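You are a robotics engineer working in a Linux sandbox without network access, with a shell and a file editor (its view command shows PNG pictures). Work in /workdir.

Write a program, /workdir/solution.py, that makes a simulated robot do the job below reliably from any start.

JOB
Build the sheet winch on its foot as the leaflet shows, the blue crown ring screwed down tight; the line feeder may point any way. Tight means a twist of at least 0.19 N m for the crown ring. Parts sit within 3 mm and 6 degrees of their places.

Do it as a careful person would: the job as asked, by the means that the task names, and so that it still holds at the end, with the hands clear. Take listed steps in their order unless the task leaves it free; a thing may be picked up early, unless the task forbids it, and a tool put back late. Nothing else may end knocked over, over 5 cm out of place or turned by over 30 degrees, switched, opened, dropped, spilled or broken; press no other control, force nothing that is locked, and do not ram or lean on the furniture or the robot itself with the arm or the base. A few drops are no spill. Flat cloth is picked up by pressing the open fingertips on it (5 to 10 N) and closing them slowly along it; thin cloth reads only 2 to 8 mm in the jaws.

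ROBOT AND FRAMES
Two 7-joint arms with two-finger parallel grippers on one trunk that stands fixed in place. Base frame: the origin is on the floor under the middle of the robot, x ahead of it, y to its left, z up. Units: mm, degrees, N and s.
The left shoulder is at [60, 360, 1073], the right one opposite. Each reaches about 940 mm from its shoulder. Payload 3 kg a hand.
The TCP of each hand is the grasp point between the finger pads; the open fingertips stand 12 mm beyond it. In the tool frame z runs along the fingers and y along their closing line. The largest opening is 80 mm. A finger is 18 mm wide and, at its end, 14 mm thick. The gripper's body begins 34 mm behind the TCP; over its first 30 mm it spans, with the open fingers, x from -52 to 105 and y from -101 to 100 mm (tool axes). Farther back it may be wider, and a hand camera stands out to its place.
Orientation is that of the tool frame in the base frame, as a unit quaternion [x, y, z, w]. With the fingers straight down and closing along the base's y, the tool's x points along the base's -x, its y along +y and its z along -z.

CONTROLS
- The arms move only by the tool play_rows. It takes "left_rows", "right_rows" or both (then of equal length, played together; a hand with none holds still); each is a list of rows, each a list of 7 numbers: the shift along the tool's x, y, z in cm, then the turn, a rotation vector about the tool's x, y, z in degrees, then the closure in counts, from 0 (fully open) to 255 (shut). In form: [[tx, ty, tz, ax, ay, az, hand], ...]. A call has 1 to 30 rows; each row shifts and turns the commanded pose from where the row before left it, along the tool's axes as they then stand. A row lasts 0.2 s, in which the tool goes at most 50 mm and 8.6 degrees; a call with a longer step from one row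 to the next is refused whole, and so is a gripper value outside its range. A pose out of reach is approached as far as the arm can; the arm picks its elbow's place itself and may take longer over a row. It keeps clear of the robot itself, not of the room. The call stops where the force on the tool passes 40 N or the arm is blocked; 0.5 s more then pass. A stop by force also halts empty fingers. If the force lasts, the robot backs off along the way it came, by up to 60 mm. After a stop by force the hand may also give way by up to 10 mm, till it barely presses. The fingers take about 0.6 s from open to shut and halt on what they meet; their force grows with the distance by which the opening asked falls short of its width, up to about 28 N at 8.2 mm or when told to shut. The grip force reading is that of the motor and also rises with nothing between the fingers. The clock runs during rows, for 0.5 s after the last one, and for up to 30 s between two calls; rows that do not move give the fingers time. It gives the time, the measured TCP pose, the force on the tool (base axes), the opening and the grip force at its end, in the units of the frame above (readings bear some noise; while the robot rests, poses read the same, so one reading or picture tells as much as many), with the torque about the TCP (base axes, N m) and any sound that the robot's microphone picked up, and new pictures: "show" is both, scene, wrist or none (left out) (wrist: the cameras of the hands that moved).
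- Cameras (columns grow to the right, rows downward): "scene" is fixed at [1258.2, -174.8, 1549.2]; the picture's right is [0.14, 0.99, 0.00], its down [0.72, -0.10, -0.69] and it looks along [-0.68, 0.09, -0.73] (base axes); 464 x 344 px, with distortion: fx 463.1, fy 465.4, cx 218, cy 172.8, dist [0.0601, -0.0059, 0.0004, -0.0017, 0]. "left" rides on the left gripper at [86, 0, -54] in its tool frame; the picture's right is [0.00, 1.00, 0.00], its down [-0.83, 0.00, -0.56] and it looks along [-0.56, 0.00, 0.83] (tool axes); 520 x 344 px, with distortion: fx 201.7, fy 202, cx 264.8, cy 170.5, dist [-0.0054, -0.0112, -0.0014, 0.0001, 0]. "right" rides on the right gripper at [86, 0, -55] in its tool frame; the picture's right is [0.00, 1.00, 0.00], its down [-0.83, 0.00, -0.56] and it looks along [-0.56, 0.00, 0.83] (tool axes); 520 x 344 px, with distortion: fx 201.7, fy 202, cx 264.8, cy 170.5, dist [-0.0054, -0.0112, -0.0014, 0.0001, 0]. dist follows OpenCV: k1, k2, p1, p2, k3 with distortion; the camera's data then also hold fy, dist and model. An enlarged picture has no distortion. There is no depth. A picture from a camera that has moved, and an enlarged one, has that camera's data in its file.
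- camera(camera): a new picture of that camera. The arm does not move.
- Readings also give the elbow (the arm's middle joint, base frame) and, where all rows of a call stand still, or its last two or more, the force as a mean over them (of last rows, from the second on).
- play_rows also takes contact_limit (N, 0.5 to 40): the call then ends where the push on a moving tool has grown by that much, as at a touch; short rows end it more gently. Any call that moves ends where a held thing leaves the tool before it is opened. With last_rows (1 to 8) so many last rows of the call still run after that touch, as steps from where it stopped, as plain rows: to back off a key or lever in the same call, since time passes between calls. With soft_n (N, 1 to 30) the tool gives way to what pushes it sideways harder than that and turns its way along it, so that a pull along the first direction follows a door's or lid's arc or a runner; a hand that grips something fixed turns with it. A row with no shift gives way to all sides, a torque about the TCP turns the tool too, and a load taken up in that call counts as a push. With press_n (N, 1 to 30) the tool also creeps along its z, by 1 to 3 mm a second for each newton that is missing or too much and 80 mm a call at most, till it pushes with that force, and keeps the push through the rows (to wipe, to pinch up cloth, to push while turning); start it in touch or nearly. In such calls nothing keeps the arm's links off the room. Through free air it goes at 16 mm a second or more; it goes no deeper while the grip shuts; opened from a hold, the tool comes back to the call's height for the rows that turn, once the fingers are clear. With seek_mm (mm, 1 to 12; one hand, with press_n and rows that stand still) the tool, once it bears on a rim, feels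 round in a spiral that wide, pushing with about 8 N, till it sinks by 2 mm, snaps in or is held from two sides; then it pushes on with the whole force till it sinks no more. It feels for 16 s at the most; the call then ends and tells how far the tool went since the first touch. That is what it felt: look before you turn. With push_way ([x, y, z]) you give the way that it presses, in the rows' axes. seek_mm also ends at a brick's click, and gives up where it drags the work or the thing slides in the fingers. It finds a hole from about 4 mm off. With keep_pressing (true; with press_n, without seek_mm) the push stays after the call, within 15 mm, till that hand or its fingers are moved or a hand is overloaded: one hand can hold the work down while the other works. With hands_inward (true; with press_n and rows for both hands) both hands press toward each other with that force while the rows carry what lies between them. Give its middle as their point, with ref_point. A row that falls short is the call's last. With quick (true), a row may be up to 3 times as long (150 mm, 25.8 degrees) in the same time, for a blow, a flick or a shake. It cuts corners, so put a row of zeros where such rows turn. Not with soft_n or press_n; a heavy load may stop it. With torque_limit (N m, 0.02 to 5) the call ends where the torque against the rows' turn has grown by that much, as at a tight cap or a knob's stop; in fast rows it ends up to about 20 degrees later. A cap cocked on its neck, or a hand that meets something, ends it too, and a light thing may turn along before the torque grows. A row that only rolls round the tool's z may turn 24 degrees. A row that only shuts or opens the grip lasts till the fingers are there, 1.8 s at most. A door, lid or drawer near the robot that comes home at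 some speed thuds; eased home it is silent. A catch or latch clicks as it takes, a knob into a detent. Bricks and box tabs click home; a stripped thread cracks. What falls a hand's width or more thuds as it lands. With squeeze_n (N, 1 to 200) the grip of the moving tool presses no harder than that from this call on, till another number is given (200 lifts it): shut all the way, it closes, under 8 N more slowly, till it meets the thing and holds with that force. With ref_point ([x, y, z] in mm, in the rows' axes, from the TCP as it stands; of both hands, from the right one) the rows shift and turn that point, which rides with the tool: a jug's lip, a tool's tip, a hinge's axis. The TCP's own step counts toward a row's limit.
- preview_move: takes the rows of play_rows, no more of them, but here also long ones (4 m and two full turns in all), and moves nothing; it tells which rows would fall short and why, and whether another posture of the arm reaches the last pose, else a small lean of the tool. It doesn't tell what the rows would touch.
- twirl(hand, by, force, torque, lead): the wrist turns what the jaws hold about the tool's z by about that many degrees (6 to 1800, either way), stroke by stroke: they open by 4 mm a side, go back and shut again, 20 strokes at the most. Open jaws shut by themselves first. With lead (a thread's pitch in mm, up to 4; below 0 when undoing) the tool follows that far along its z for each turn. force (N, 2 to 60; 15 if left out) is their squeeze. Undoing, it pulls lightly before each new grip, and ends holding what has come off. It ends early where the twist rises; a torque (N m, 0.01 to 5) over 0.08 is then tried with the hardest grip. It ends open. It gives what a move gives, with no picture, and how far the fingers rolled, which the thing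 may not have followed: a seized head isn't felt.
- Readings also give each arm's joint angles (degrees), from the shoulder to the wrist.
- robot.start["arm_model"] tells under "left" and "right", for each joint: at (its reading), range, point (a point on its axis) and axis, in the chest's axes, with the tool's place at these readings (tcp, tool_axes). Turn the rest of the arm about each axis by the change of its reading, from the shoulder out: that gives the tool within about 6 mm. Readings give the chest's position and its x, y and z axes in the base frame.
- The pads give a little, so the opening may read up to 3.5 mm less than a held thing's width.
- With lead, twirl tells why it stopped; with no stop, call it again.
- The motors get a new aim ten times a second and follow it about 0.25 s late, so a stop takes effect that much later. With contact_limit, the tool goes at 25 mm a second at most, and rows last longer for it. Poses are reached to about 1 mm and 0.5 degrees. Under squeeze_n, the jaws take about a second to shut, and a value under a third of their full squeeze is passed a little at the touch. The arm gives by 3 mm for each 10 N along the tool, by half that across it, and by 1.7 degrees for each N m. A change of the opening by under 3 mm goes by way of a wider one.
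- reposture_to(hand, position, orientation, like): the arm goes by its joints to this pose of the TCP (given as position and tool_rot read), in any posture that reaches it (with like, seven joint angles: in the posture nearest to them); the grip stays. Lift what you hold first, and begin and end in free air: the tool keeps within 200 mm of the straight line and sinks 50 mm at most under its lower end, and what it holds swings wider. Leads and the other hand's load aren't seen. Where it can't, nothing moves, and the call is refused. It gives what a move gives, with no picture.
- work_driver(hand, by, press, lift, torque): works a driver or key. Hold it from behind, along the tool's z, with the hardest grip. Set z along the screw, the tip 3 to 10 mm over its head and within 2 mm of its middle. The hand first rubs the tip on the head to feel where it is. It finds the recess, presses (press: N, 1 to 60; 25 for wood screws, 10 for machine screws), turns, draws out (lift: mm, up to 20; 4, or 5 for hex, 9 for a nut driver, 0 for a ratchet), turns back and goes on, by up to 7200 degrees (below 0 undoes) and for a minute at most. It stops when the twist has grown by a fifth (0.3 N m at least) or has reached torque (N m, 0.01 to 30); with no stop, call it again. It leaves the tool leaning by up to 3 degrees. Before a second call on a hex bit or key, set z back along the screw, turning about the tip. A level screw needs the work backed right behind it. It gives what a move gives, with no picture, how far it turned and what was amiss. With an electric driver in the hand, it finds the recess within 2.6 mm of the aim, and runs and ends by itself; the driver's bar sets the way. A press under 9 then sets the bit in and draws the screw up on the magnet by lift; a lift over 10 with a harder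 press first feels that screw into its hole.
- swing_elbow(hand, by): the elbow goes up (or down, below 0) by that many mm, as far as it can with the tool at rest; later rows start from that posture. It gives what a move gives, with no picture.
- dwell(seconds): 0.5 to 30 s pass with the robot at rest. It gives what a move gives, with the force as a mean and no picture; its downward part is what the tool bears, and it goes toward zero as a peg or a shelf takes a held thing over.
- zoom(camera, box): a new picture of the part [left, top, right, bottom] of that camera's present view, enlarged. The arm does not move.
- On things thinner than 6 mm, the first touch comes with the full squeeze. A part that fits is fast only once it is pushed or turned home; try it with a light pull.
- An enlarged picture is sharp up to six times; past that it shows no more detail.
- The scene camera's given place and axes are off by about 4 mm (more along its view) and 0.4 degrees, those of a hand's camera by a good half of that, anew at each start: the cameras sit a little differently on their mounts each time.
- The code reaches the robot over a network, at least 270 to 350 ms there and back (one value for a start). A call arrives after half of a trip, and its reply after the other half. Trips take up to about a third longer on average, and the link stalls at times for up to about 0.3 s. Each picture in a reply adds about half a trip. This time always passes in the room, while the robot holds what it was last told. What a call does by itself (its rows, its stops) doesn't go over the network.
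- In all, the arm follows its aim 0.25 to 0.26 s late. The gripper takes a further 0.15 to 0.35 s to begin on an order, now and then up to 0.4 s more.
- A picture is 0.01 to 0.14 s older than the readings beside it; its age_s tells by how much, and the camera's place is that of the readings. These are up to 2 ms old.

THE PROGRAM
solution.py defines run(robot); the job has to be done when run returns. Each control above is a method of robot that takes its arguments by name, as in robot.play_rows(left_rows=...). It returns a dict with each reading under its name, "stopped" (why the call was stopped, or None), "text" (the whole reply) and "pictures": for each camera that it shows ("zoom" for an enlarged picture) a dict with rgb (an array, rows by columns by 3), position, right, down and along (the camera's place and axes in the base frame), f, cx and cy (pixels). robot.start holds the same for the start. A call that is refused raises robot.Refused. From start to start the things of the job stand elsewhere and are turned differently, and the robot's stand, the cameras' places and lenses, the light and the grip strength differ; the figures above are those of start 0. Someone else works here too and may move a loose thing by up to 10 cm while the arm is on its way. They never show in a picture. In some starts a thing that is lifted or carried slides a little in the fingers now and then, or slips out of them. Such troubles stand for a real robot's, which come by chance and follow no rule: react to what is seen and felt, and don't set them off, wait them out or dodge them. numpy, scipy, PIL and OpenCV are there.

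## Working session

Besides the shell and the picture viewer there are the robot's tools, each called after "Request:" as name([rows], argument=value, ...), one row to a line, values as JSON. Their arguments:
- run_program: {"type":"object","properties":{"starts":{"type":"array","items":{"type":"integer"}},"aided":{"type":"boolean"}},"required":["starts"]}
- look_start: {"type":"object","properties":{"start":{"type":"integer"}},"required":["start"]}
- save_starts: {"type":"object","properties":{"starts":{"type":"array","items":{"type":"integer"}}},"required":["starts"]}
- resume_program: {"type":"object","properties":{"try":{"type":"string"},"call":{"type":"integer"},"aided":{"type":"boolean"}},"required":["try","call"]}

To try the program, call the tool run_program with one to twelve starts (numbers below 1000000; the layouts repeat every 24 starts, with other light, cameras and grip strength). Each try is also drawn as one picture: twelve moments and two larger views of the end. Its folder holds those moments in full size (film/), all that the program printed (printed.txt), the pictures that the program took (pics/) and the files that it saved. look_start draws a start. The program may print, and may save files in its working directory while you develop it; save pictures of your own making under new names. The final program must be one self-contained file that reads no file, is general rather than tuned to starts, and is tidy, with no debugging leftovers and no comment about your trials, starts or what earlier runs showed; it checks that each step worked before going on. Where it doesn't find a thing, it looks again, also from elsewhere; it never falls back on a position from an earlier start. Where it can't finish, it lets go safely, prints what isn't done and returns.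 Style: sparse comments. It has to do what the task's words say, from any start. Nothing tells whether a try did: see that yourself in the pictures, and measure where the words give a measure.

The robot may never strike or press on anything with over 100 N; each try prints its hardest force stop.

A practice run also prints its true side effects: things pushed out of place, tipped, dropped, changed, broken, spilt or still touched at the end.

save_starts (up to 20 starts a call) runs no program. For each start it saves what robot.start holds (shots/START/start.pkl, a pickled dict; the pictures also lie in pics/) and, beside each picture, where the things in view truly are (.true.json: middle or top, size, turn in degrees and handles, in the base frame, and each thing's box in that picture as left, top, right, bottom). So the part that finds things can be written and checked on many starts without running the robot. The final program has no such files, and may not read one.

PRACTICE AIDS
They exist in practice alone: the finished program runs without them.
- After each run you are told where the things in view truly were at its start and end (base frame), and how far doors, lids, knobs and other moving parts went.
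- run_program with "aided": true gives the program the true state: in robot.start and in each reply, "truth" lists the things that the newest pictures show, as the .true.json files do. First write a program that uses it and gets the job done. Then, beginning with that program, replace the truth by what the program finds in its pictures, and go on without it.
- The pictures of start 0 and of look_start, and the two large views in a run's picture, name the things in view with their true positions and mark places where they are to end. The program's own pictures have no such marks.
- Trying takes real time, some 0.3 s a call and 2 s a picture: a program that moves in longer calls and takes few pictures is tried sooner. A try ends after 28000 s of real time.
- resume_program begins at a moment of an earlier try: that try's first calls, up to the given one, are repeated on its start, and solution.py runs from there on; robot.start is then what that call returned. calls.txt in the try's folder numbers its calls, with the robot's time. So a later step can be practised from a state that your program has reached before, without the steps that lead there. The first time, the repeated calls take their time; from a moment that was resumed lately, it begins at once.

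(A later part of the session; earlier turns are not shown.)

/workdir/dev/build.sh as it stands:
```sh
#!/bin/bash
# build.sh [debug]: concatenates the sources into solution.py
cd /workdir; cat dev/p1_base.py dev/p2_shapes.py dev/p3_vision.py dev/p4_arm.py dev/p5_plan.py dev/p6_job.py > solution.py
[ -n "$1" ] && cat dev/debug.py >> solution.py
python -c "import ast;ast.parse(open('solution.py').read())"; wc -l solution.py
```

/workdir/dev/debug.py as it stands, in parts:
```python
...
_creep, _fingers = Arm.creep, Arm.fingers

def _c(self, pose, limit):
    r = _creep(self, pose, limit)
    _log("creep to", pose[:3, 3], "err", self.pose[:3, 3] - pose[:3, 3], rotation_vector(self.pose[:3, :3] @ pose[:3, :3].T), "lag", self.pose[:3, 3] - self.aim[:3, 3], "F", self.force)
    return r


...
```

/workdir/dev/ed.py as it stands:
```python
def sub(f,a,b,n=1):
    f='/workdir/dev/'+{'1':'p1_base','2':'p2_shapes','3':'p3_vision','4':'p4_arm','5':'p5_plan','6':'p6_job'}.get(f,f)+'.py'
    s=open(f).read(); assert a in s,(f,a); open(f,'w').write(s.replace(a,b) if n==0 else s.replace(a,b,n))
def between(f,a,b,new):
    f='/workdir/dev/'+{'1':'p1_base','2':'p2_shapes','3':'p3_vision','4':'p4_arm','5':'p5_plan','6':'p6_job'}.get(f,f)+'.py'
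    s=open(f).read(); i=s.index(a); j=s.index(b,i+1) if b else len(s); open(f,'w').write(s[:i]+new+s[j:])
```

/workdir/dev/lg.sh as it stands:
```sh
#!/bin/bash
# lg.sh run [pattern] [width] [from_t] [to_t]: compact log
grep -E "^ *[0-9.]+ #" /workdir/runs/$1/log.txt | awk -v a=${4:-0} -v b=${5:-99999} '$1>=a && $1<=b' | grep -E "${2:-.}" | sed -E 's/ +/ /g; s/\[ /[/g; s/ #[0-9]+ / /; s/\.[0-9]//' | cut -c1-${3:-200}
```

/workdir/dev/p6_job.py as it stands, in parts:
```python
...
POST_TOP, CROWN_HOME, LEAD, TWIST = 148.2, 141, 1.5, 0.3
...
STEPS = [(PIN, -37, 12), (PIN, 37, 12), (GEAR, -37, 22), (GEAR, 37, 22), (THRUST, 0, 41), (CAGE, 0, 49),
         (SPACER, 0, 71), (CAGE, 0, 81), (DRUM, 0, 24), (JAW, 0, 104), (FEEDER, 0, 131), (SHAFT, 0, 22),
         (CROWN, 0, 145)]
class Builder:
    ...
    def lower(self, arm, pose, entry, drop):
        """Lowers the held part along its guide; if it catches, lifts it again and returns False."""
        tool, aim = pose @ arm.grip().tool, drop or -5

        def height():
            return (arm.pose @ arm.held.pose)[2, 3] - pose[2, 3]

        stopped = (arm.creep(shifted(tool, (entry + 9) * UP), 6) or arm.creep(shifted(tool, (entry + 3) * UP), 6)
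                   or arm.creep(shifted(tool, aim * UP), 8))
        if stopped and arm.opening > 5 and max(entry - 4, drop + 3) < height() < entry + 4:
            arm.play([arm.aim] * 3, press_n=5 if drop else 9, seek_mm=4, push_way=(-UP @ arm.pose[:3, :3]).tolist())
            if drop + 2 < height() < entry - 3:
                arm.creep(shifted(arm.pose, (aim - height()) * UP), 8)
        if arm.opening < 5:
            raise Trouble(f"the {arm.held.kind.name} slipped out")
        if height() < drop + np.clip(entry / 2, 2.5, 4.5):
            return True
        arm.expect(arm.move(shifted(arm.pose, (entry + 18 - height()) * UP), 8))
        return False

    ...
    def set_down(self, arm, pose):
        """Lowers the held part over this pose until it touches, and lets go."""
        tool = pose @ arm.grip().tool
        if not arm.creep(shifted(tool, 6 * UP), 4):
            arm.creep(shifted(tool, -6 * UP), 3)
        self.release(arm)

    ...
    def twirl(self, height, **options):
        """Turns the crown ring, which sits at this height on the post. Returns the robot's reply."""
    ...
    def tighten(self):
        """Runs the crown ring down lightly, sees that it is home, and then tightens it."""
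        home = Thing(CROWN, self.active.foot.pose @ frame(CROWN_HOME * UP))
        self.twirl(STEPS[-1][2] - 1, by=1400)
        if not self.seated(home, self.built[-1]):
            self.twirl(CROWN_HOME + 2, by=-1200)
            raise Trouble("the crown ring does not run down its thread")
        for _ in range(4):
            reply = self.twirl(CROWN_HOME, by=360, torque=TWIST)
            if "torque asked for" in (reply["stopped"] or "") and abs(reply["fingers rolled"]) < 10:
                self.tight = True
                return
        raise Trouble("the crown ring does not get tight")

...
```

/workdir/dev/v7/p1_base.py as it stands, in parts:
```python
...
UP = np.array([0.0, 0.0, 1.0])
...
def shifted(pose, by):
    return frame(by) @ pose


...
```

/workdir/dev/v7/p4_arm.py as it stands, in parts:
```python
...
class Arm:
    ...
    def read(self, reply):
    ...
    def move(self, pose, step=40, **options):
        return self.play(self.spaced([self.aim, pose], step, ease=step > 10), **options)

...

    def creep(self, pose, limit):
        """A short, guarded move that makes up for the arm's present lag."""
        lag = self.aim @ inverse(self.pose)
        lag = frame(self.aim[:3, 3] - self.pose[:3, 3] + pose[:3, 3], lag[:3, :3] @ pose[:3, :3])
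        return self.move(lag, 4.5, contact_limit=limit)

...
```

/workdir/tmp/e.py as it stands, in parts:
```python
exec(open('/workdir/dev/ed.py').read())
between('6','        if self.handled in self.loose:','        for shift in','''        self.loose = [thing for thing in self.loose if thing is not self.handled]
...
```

```bash
cd /workdir && grep -H "· twirl" runs/02[4-7]*/log.txt | sed -E 's/runs.//; s/.log.txt: *[0-9.]+ #[0-9]+ +· twirl . \{.hand.: .[a-z]+., .lead.: np.float64\(1.5\),//; s/STOP.*fingers rolled/rolled/' | cut -c1-210 | head -70; grep -h -i "sound" runs/02[4-7]*/log.txt | sed -E 's/.*(sound[^|]*).*/\1/' | sort | uniq -c; grep -B6 -A6 "40 N\|passe" runs/027_start89/log.txt | cut -c1-420
```

```text
024_start27 'by': 1400} p [610.0, 50.1, 880.6] F [-0.1, 0.6, 0.0] o 71.2  fingers rolled: 950.0 | strokes: 6
024_start27 'by': 360, 'torque': 0.3} p [609.9, 50.4, 881.8] F [0.5, 0.4, -0.4] o 72.4 rolled: 121.0 | strokes: 3 | stopped: the twist at the wrist rose to the torque asked for
024_start27 'by': 360, 'torque': 0.3} p [610.6, 50.9, 882.7] F [0.0, -0.5, -0.4] o 71.1 rolled: 2.0 | strokes: 2 | stopped: the twist at the wrist rose to the torque asked for
024_start30 'by': 1400} p [609.9, 150.1, 882.2] F [0.7, -0.2, 0.5] o 71.3  fingers rolled: 990.0 | strokes: 6
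024_start30 'by': 360, 'torque': 0.3} p [609.9, 150.6, 882.2] F [0.5, -1.3, 0.1] o 70.2 rolled: 85.0 | strokes: 3 | stopped: the twist at the wrist rose to the torque asked for
024_start30 'by': 360, 'torque': 0.3} p [609.6, 150.7, 881.3] F [0.1, -0.4, -0.1] o 71.0 rolled: 1.0 | strokes: 2 | stopped: the twist at the wrist rose to the torque asked for
024_start31 'by': 1400} p [609.6, 150.4, 880.7] F [-0.6, 0.1, -0.3] o 71.5  fingers rolled: 930.0 | strokes: 6
024_start31 'by': 360, 'torque': 0.3} p [609.4, 149.5, 880.7] F [-0.2, -0.6, -0.1] o 71.3 rolled: 141.0 | strokes: 3 | stopped: the twist at the wrist rose to the torque asked for
024_start31 'by': 360, 'torque': 0.3} p [610.4, 150.3, 881.9] F [-0.2, -0.6, -0.1] o 72.4 rolled: 1.0 | strokes: 2 | stopped: the twist at the wrist rose to the torque asked for
024_start33 'by': 1400} p [610.0, 49.7, 882.8] F [0.1, 0.2, -0.1] o 70.3  fingers rolled: 990.0 | strokes: 7
024_start33 'by': 360, 'torque': 0.3} p [609.8, 50.2, 881.8] F [0.5, -0.3, -0.3] o 70.4 rolled: 63.0 | strokes: 3 | stopped: the twist at the wrist rose to the torque asked for
024_start33 'by': 360, 'torque': 0.3} p [610.0, 50.0, 881.8] F [-0.5, -0.6, -0.7] o 71.3 rolled: 1.0 | strokes: 2 | stopped: the twist at the wrist rose to the torque asked for
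024_start34 'by': 1400} p [749.9, -9.5, 881.9] F [0.0, 0.3, -0.3] o 71.6  fingers rolled: 910.0 | strokes: 6
024_start34 'by': 360, 'torque': 0.3} p [749.8, -10.0, 881.7] F [0.2, -0.3, -0.2] o 72.4 rolled: 156.0 | strokes: 3 | stopped: the twist at the wrist rose to the torque asked for
024_start34 'by': 360, 'torque': 0.3} p [750.0, -10.2, 882.0] F [0.0, -0.7, -0.3] o 70.5 rolled: 1.0 | strokes: 2 | stopped: the twist at the wrist rose to the torque asked for
024_start35 'by': 1400} p [610.1, 50.5, 881.7] F [0.4, 0.1, 0.4] o 70.2  fingers rolled: 990.0 | strokes: 6
024_start35 'by': 360, 'torque': 0.3} p [609.9, 50.1, 881.6] F [-0.8, 0.1, -0.3] o 72.6 rolled: 64.0 | strokes: 3 | stopped: the twist at the wrist rose to the torque asked for
024_start35 'by': 360, 'torque': 0.3} p [609.8, 49.9, 882.4] F [0.4, 0.4, -0.3] o 71.6 rolled: 2.0 | strokes: 2 | stopped: the twist at the wrist rose to the torque asked for
026_start39 'by': 1400} p [750.2, -10.0, 882.2] F [0.1, 0.8, -0.1] o 72.5  fingers rolled: 940.0 | strokes: 6
026_start39 'by': 360, 'torque': 0.3} p [750.1, -10.2, 881.7] F [-0.6, -0.3, 0.1] o 70.2 rolled: 134.0 | strokes: 3 | stopped: the twist at the wrist rose to the torque asked for
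026_start39 'by': 360, 'torque': 0.3} p [750.5, -10.1, 882.0] F [-0.1, 0.7, 0.8] o 72.5 rolled: 1.0 | strokes: 2 | stopped: the twist at the wrist rose to the torque asked for
026_start42 'by': 1400} p [750.0, -10.2, 882.1] F [0.1, -1.0, 0.1] o 70.3  stops so far: 1, the hardest at 40 N | fingers rolled: 910.0 | strokes: 6
026_start42 'by': 360, 'torque': 0.3} p [750.1, -9.8, 881.7] F [-0.5, 0.3, -0.5] o 71.5 rolled: 147.0 | strokes: 3 | stopped: the twist at the wrist rose to the torque asked for
026_start42 'by': 360, 'torque': 0.3} p [750.8, -11.3, 882.7] F [-0.1, 0.1, -0.6] o 71.1 rolled: 15.0 | strokes: 2 | stopped: the twist at the wrist rose to the torque asked for
026_start42 'by': 360, 'torque': 0.3} p [750.5, -10.7, 882.8] F [0.3, -0.2, -0.2] o 71.7 rolled: 2.0 | strokes: 2 | stopped: the twist at the wrist rose to the torque asked for
027_start72 'by': 1400} p [610.0, 49.4, 880.8] F [-0.5, 0.4, 0.3] o 71.5  fingers rolled: 990.0 | strokes: 7
027_start72 'by': 360, 'torque': 0.3} p [610.1, 49.7, 882.3] F [0.6, 0.3, 0.4] o 70.4 rolled: 69.0 | strokes: 3 | stopped: the twist at the wrist rose to the torque asked for
027_start72 'by': 360, 'torque': 0.3} p [610.0, 50.3, 882.5] F [0.7, 0.0, -0.7] o 71.7 rolled: 2.0 | strokes: 2 | stopped: the twist at the wrist rose to the torque asked for
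027_start75 'by': 1400} p [609.9, 50.7, 882.5] F [0.6, -0.5, -0.4] o 71.0  fingers rolled: 950.0 | strokes: 6
027_start75 'by': 360, 'torque': 0.3} p [609.9, 49.4, 882.4] F [-1.0, -0.2, 0.5] o 72.2 rolled: 121.0 | strokes: 3 | stopped: the twist at the wrist rose to the torque asked for
027_start75 'by': 360, 'torque': 0.3} p [610.4, 50.3, 882.0] F [0.8, -0.4, 0.3] o 71.3 rolled: 2.0 | strokes: 2 | stopped: the twist at the wrist rose to the torque asked for
027_start77 'by': 1400} p [750.0, -9.7, 882.3] F [-0.4, -0.1, -0.6] o 71.4  fingers rolled: 960.0 | strokes: 6
027_start77 'by': 360, 'torque': 0.3} p [750.0, -10.1, 882.2] F [-0.7, 0.6, -0.5] o 71.9 rolled: 114.0 | strokes: 3 | stopped: the twist at the wrist rose to the torque asked for
027_start77 'by': 360, 'torque': 0.3} p [749.7, -10.5, 881.1] F [0.1, -0.8, 0.1] o 72.3 rolled: 2.0 | strokes: 2 | stopped: the twist at the wrist rose to the torque asked for
027_start78 'by': 1400} p [610.3, 150.8, 882.8] F [0.0, 0.2, 0.1] o 72.1 rolled: 1103.0 | strokes: 9 | stopped: it turns too hard, or the strokes slip, at about 1.08 N m
027_start78 'by': 360, 'torque': 0.3} p [610.8, 151.0, 883.4] F [-0.1, 0.1, -0.6] o 70.1 rolled: 1.0 | strokes: 2 | stopped: the twist at the wrist rose to the torque asked for
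027_start81 'by': 1400} p [609.8, 50.4, 881.2] F [-0.5, 0.3, -1.0] o 72.2 rolled: 1056.0 | strokes: 8 | stopped: it turns too hard, or the strokes slip, at about 0.87 N m
027_start81 'by': 360, 'torque': 0.3} p [610.4, 50.1, 882.3] F [-0.6, 0.5, 0.4] o 71.2 rolled: 15.0 | strokes: 2 | stopped: the twist at the wrist rose to the torque asked for
027_start81 'by': 360, 'torque': 0.3} p [609.7, 50.2, 881.9] F [0.0, 0.1, 0.3] o 71.6 rolled: 1.0 | strokes: 2 | stopped: the twist at the wrist rose to the torque asked for
027_start82 'by': 1400} p [750.1, -9.6, 881.0] F [-0.6, 0.8, 0.2] o 71.5  fingers rolled: 940.0 | strokes: 6
027_start82 'by': 360, 'torque': 0.3} p [750.0, -9.8, 882.8] F [0.2, -0.3, -0.5] o 71.7 rolled: 133.0 | strokes: 3 | stopped: the twist at the wrist rose to the torque asked for
027_start82 'by': 360, 'torque': 0.3} p [749.9, -10.1, 881.4] F [0.4, 0.3, 0.0] o 70.3 rolled: 1.0 | strokes: 2 | stopped: the twist at the wrist rose to the torque asked for
027_start83 'by': 1400} p [610.1, 50.2, 882.3] F [0.1, 0.1, -0.3] o 72.1 rolled: 1093.0 | strokes: 10 | stopped: it turns too hard, or the strokes slip, at about 1.52 N m
027_start83 'by': 360, 'torque': 0.3} p [609.9, 50.1, 882.9] F [-0.2, 0.5, 0.6] o 71.1 rolled: 2.0 | strokes: 2 | stopped: the twist at the wrist rose to the torque asked for
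027_start85 'by': 1400} p [610.1, 50.3, 881.2] F [0.7, 0.1, 0.3] o 71.6  fingers rolled: 990.0 | strokes: 6
027_start85 'by': 360, 'torque': 0.3} p [610.2, 49.9, 880.9] F [-0.1, -0.3, 0.6] o 69.4 rolled: 69.0 | strokes: 3 | stopped: the twist at the wrist rose to the torque asked for
027_start85 'by': 360, 'torque': 0.3} p [610.4, 48.9, 881.9] F [-0.8, -0.3, 0.9] o 71.3 rolled: 2.0 | strokes: 2 | stopped: the twist at the wrist rose to the torque asked for
027_start86 'by': 1400} p [660.1, 99.7, 881.8] F [0.7, 0.1, 0.8] o 70.0  fingers rolled: 980.0 | strokes: 6
027_start86 'by': 360, 'torque': 0.3} p [660.2, 100.2, 882.5] F [0.7, 0.5, 0.1] o 71.2 rolled: 86.0 | strokes: 3 | stopped: the twist at the wrist rose to the torque asked for
027_start86 'by': 360, 'torque': 0.3} p [659.1, 100.7, 883.0] F [-0.2, 0.2, -0.3] o 70.8 rolled: 2.0 | strokes: 2 | stopped: the twist at the wrist rose to the torque asked for
027_start88 'by': 1400} p [609.8, 99.0, 880.8] F [-0.4, 0.1, 0.2] o 70.2  fingers rolled: 1110.0 | strokes: 7
027_start88 'by': 360, 'torque': 0.3} p [610.0, 100.0, 882.6] F [0.0, 0.2, -0.3] o 72.1 rolled: 2.0 | strokes: 2 | stopped: the twist at the wrist rose to the torque asked for
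027_start89 'by': 1400} p [610.5, 50.6, 881.1] F [-1.4, 0.3, -0.4] o 70.0 rolled: 1148.0 | strokes: 9 | stopped: it turns too hard, or the strokes slip, at about 0.95 N m
027_start89 'by': 360, 'torque': 0.3} p [609.9, 50.1, 881.9] F [1.4, 0.4, 0.4] o 71.1 rolled: 1.0 | strokes: 2 | stopped: the twist at the wrist rose to the torque asked for
027_start91 'by': 1400} p [610.0, 149.9, 879.6] F [-0.5, 0.4, -0.3] o 70.9 rolled: 1085.0 | strokes: 8 | stopped: it turns too hard, or the strokes slip, at about 0.82 N m
027_start91 'by': 360, 'torque': 0.3} p [610.3, 150.0, 882.1] F [0.1, 0.2, 0.1] o 72.1 rolled: 2.0 | strokes: 2 | stopped: the twist at the wrist rose to the torque asked for
 779.6 #445      ~ ov073 crown ring@[610.2  51.7 891.4] tilt1 m0.62 moved [ 0.3 -0.  -0.1]
 779.6 #445     < look_in_hand 0.56 cpu0
 779.6 #445    < hover ([609.6  51.3 870. ][-180.    0. -180.], 0.00) cpu0
 779.6 #445    > lower right, [609.6  51.3 870. ][-180.    0. -180.], 3.20, 0.00 
 781.4 #446     creep to [607.   51.  899.8] err [-0.2 -1.5  1.1] [-0.  -0.1 -0.3] lag [-0.1 -1.   1.1] F [-0.7 -0.1 -0.7]
 782.7 #447     creep to [607.   51.  893.8] err [-0.3 -0.   0.5] [-0.  -0.1  0.2] lag [-0.4 -1.1  1.5] F [-0.7  0.6 -0.1]
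 784.0 #448     · play_ r {'contact_limit': 8} p [607.5, 50.2, 888.3] F [-0.2, 1.0, -1.0] o 46.5 STOP stopped in row 3 (right hand): the force stops so far: 1, the hardest at 40 N | stopped in row 3 (right hand): the force on the tool passed its limit at 40 N (the readings are from after the stop); the commanded pose is now the measured one
 784.0 #448     creep to [607.   51.  882.6] err [-0.2 -0.   5.5] [-0.4  0.1  0. ] lag [0. 0. 0.] F [-0.2  1.  -1. ]
 784.0 #448    < lower True cpu0
 785.4 #449    fingers 56.5 -> 56.4 [607.   51.2 888.6][-180.    0.   25.] F [-0.  -0.1 -0.5]
 787.1 #450   < insert [609.6  51.3 870. ][-180.    0. -180.] cpu0
 787.1 #450   > seated crown ring@[609.6  51.3 870. ] tilt0 m0.00 
 791.5 #452    fingers 80 -> 79.8 [673.1  51.6 996.1][180.   0. -12.] F [0.1 0.1 0.1]
--
 791.5 #453  > tighten  
 791.5 #453   > twirl 144 {'by': 1400}
 793.7 #454    fingers 63.5 -> 62.8 [673.2  51.6 996.1][180.   0. -12.] F [ 0.  -0.1  0. ]
 798.7 #457    creep to [609.6  51.3 905. ] err [-0.2  1.3  0. ] [0.  0.  0.1] lag [-0.3  1.  -0.3] F [ 0.4  0.6 -0.1]
 800.3 #458    creep to [609.6  51.3 890. ] err [-0.  -0.9  0.1] [0.  0.  0.1] lag [-0.3  0.1 -0.2] F [-0.5 -0.5 -0.3]
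 801.6 #459    creep to [609.6  51.3 885. ] err [ 1.2 -0.3  0.4] [ 0.   0.  -0.4] lag [ 0.9 -0.2  0.2] F [-0.3  0.4  0.1]
 888.7 #460    · twirl r {'hand': 'right', 'lead': np.float64(1.5), 'by': 1400} p [610.5, 50.6, 881.1] F [-1.4, 0.3, -0.4] o 70.0 STOP it turns too hard, or the strokes slip,  stops so far: 1, the hardest at 40 N | fingers rolled: 1148.0 | strokes: 9 | stopped: it turns too hard, or the strokes slip, at about 0.95 N m
 890.6 #461    fingers 72 -> 72.3 [609.8  51.4 880.9][51.  0.  0.] F [0.1 0.2 0.2]
 892.2 #462   < twirl dict cpu0
 892.2 #462   > seated crown ring@[609.6  51.3 866. ] tilt0 m0.00, crown ring@[609.6  51.3 870. ] tilt0 m0.00 
 895.5 #464    fingers 80 -> 80.0 [564.3   6.5 992.1][ 45.   0. -12.] F [-0.   0.   0.1]
 895.5 #465    ~ ov075 crown ring@[609.6  50.8 865.8] tilt0 m0.65 moved [-0.  -0.5 -0.2]
 895.5 #465   < seated True cpu0
 895.5 #465   > twirl 141 {'by': 360, 'torque': 0.3}
 897.6 #466    fingers 63.5 -> 62.8 [564.4   6.5 992.2][ 45.   0. -12.] F [-0.1  0.2 -0.1]
 902.0 #469    creep to [609.6  51.3 902. ] err [-1.   0.   0.9] [-0.1 -0.   0.1] lag [-0.1 -0.2  0.8] F [-0.6  0.4 -0.7]
 903.7 #470    creep to [609.6  51.3 887. ] err [ 0.8  0.  -0.9] [ 0.2  0.2 -0.1] lag [ 0.7 -0.2 -0.1] F [ 0.5 -0.5 -0.3]
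 904.7 #471    creep to [609.6  51.3 882. ] err [ 0.2  0.8 -0.4] [ 0.2  0.2 -0.1] lag [ 0.9  0.7 -0.6] F [ 0.1 -0.2  0.5]
 918.0 #472    · twirl r {'hand': 'right', 'lead': np.float64(1.5), 'by': 360, 'torque': 0.3} p [609.9, 50.1, 881.9] F [1.4, 0.4, 0.4] o 71.1 STOP the twist at the wrist rose to the torqu stops so far: 1, the hardest at 40 N | fingers rolled: 1.0 | strokes: 2 | stopped: the twist at the wrist rose to the torque asked for
 919.8 #473    fingers 72 -> 72.2 [609.3  50.9 881.8][46. -0. -0.] F [0.1 0.2 0. ]
 921.4 #474   < twirl dict cpu0
 921.4 #474  > free_hand  
 926.0 #476  end; real 1214 s, cpu 42 s
```

```bash
cd /workdir && grep -n twirl runs/027_start83/calls.txt; grep "· twirl" runs/027_start83/log.txt | cut -c1-100; cat > solution.py <<'E'
def run(robot):
    def show(r):
        print({k: r[k] for k in r if k in ('stopped', 'fingers rolled', 'strokes', 'time') or k.startswith('right_pos') or 'sound' in k})
    show(robot.twirl(hand='right', by=1400, lead=1.5, torque=0.3))
    show(robot.twirl(hand='right', by=360, lead=1.5, torque=0.3))
    show(robot.twirl(hand='right', by=360, lead=1.5, torque=0.3))
E
```

```text
379:379 759.1 s twirl
392:392 792.4 s twirl
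 759.1 #379    · twirl r {'hand': 'right', 'lead': np.float64(1.5), 'by': 1400} p [610.1, 50.2, 882.
 792.4 #392    · twirl r {'hand': 'right', 'lead': np.float64(1.5), 'by': 360, 'torque': 0.3} p [609
```

Request:
resume_program(try="027_start83", call=378)

```text
start 83: the program ran to its end; ended at 774 s after 3 calls; force stops 0; side effects: none; picture: runs/028_start83/film.png
truly, at the start (base frame, mm): gear pin middle [444.0, -140.0, 738.0], turned 152.0 degrees; winch gear middle [361.0, -175.0, 732.0], turned 135.0 degrees; roller cage middle [429.0, 284.0, 736.0], turned 115.0 degrees; gear pin middle [586.0, -63.0, 738.0], turned 101.0 degrees; winch gear middle [366.0, -103.0, 732.0], turned 0.0 degrees; roller cage middle [331.0, 56.0, 736.0], turned -83.0 degrees; thrust ring middle [417.0, 164.0, 729.0], turned -158.0 degrees; bearing spacer middle [517.0, 167.0, 730.0], turned -159.0 degrees; winch drum middle [835.0, 73.0, 765.0], turned -6.0 degrees; tailing jaw middle [435.0, 13.0, 739.0], turned -115.0 degrees; line feeder middle [473.0, 141.0, 730.0], turned -53.0 degrees; drive shaft middle [625.0, -137.0, 799.0], turned -4.0 degrees; crown ring middle [813.0, -124.0, 734.0], turned 47.0 degrees; leaflet middle [695.0, 318.0, 858.0], turned -2.0 degrees; winch parts block middle [615.0, -136.0, 748.0], turned -4.0 degrees
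truly, at the end (base frame, mm): gear pin middle [573.0, 50.0, 750.0], turned -151.0 degrees; winch gear middle [574.0, 50.0, 754.0], turned 38.0 degrees; roller cage middle [611.0, 50.0, 817.0], turned 116.0 degrees; gear pin middle [647.0, 49.0, 751.0], turned -146.0 degrees; winch gear middle [647.0, 49.0, 754.0], turned 93.0 degrees; roller cage middle [611.0, 50.0, 785.0], turned -83.0 degrees; thrust ring middle [610.0, 50.0, 770.0], turned -158.0 degrees; bearing spacer middle [610.0, 50.0, 801.0], turned -159.0 degrees; winch drum middle [611.0, 51.0, 789.0], turned 0.0 degrees; tailing jaw middle [610.0, 50.0, 842.0], turned -115.0 degrees; line feeder middle [619.0, 40.0, 849.0], turned -47.0 degrees; drive shaft middle [609.0, 50.0, 817.0], turned -9.0 degrees; crown ring middle [610.0, 50.0, 875.0], turned 41.0 degrees; winch parts block middle [615.0, -136.0, 748.0], turned -4.0 degrees; leaflet middle [695.0, 318.0, 858.0], turned -2.0 degrees; pump housing middle [985.0, 2.0, 753.0], turned 0.0 degrees
{'stopped': 'the twist at the wrist rose to the torque asked for', 'time': 743.4, 'right_position': [609.7, 50.0, 882.6], 'fingers rolled': 1072.0, 'strokes': 8}
{'stopped': 'the twist at the wrist rose to the torque asked for', 'time': 758.7, 'right_position': [609.9, 50.4, 882.7], 'fingers rolled': 2.0, 'strokes': 2}
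{'stopped': 'the twist at the wrist rose to the torque asked for', 'time': 773.9, 'right_position': [609.6, 50.5, 882.5], 'fingers rolled': 1.0, 'strokes': 2}
```

```bash
cd /workdir && python - <<'E'
exec(open('/workdir/dev/ed.py').read())
sub('6','''        """Runs the crown ring down lightly, sees that it is home, and then tightens it."""''','''        """Screws the crown ring down, sees that it is home, and then that it takes the twist without turning."""''')
sub('6','''self.twirl(STEPS[-1][2] - 1, by=1400)''','''self.twirl(STEPS[-1][2] - 1, by=1400, torque=TWIST)''')
sub('4','''    def creep(self, pose, limit):''','''    def creep(self, pose, limit, step=4.5):''')
sub('4','''self.move(lag, 4.5, contact_limit=limit)''','''self.move(lag, step, contact_limit=limit)''')
sub('6','''                   or arm.creep(shifted(tool, aim * UP), 8))''','''                   or arm.creep(shifted(tool, aim * UP), 8, 2.7))''')
sub('6','''(aim - height()) * UP), 8)''','''(aim - height()) * UP), 8, 2.7)''')
sub('6','''            arm.creep(shifted(tool, -6 * UP), 3)''','''            arm.creep(shifted(tool, -6 * UP), 3, 2.7)''')
sub('debug','''def _c(self, pose, limit):
    r = _creep(self, pose, limit)''','''def _c(self, pose, limit, *a):
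    r = _creep(self, pose, limit, *a)''')
E
bash dev/build.sh debug; cat dev/fault.json; bash dev/lg.sh 027_start81 . 200 107 157 | grep -v "creep\|fingers" | head -30
```

```text
2002 solution.py
{}
 107 < views (Picture, Picture, Picture) cpu0
 107 ~ ov001 line feeder@[675. -41.4 743.1] tilt150 m0.51 moved [0.8 0.5 -1.3]
 107 ~ ov002 line feeder@[674.7 -37.3 736.2] tilt31 m0.48 moved [-0.1 0. -0. ]
 107 ~ ov003 line feeder@[675. -41.4 743.1] tilt150 m0.51 moved [-0.1 0.1 0. ]
 107 < study (line feeder@[675. -41.4 743.1] tilt150 m0.51) cpu1
 107 < survey None cpu11
 107 rss 248
 107 seen leaf(531,-195 t0 m50) bloc(610,-108 t0 m57) hous(985,11 t0 m43) shaf(620,-109 t0 m59) drum(811,151 t0 m52) jaw(860,-122 t0 m54) ring(765,-163 t0 m65) spac(487,39 t0 m58) ring(495,205 t0 m75)
 107 < recover None cpu11
 107 > advance 
 107 > make_way line feeder@[675. -41.4 743.1] tilt150 m0.51 {'wanted': False}
 107 > set_aside line feeder@[675. -41.4 743.1] tilt150 m0.51, False 
 107 > plan_aside line feeder@[675. -41.4 743.1] tilt150 m0.51, False 
 107 < plan_aside (pick(right w42 play10 [672.6 -42.8 752.8][124. 16. 14.] c16), [395.3 37. 771.8][-140. 0. -90.]) cpu0
 107 > take line feeder@[675. -41.4 743.1] tilt150 m0.51, pick(right w42 play10 [672.6 -42.8 752.8][124. 16. 14.] c16) 
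 116 ~ ov004 line feeder@[674.8 -41.2 742.4] tilt149 m0.56 moved [-0.2 0.2 -0.7]
 124 > hover right, Goal 
 133 > look_in_hand right 
 133 ~ ov005 line feeder@[396.3 35.9 788.2] tilt92 m0.18 moved [0.4 -1.2 -1.7]
 133 ~ ov006 line feeder@[396.2 35.7 785. ] tilt59 m0.22 moved [-0.4 -1.9 -8.6]
 133 ~ ov007 line feeder@[396.6 38. 793.3] tilt67 m0.14 moved [0.4 0.7 0.5]
 133 ~ ov008 line feeder@[395.9 36.8 794.2] tilt70 m0.18 moved [-0.1 -0.4 2.4]
 133 ~ ov009 line feeder@[395.8 37.2 787.4] tilt90 m0.21 moved [-0.1 0.1 -3.4]
 133 ~ ov010 line feeder@[398.1 37.5 787.6] tilt95 m0.27 moved [2.1 0.4 -2.3]
 133 ~ ov011 line feeder@[397.5 37.2 788.9] tilt102 m0.26 moved [1.4 -0.1 -0. ]
 133 ~ ov012 line feeder@[398.2 37.8 788.5] tilt103 m0.23 moved [1.8 0.3 0.5]
 133 ~ ov013 line feeder@[396.7 36.5 791.2] tilt114 m0.16 moved [-0.1 -1.3 3.9]
 133 ~ ov014 line feeder@[398.1 37.6 789.5] tilt130 m0.18 moved [0.8 -0.6 3. ]
 133 < look_in_hand 3.15 cpu0
 133 < hover ([395.3 37. 771.8][-140. 0. -90.], 0.00) cpu0
```

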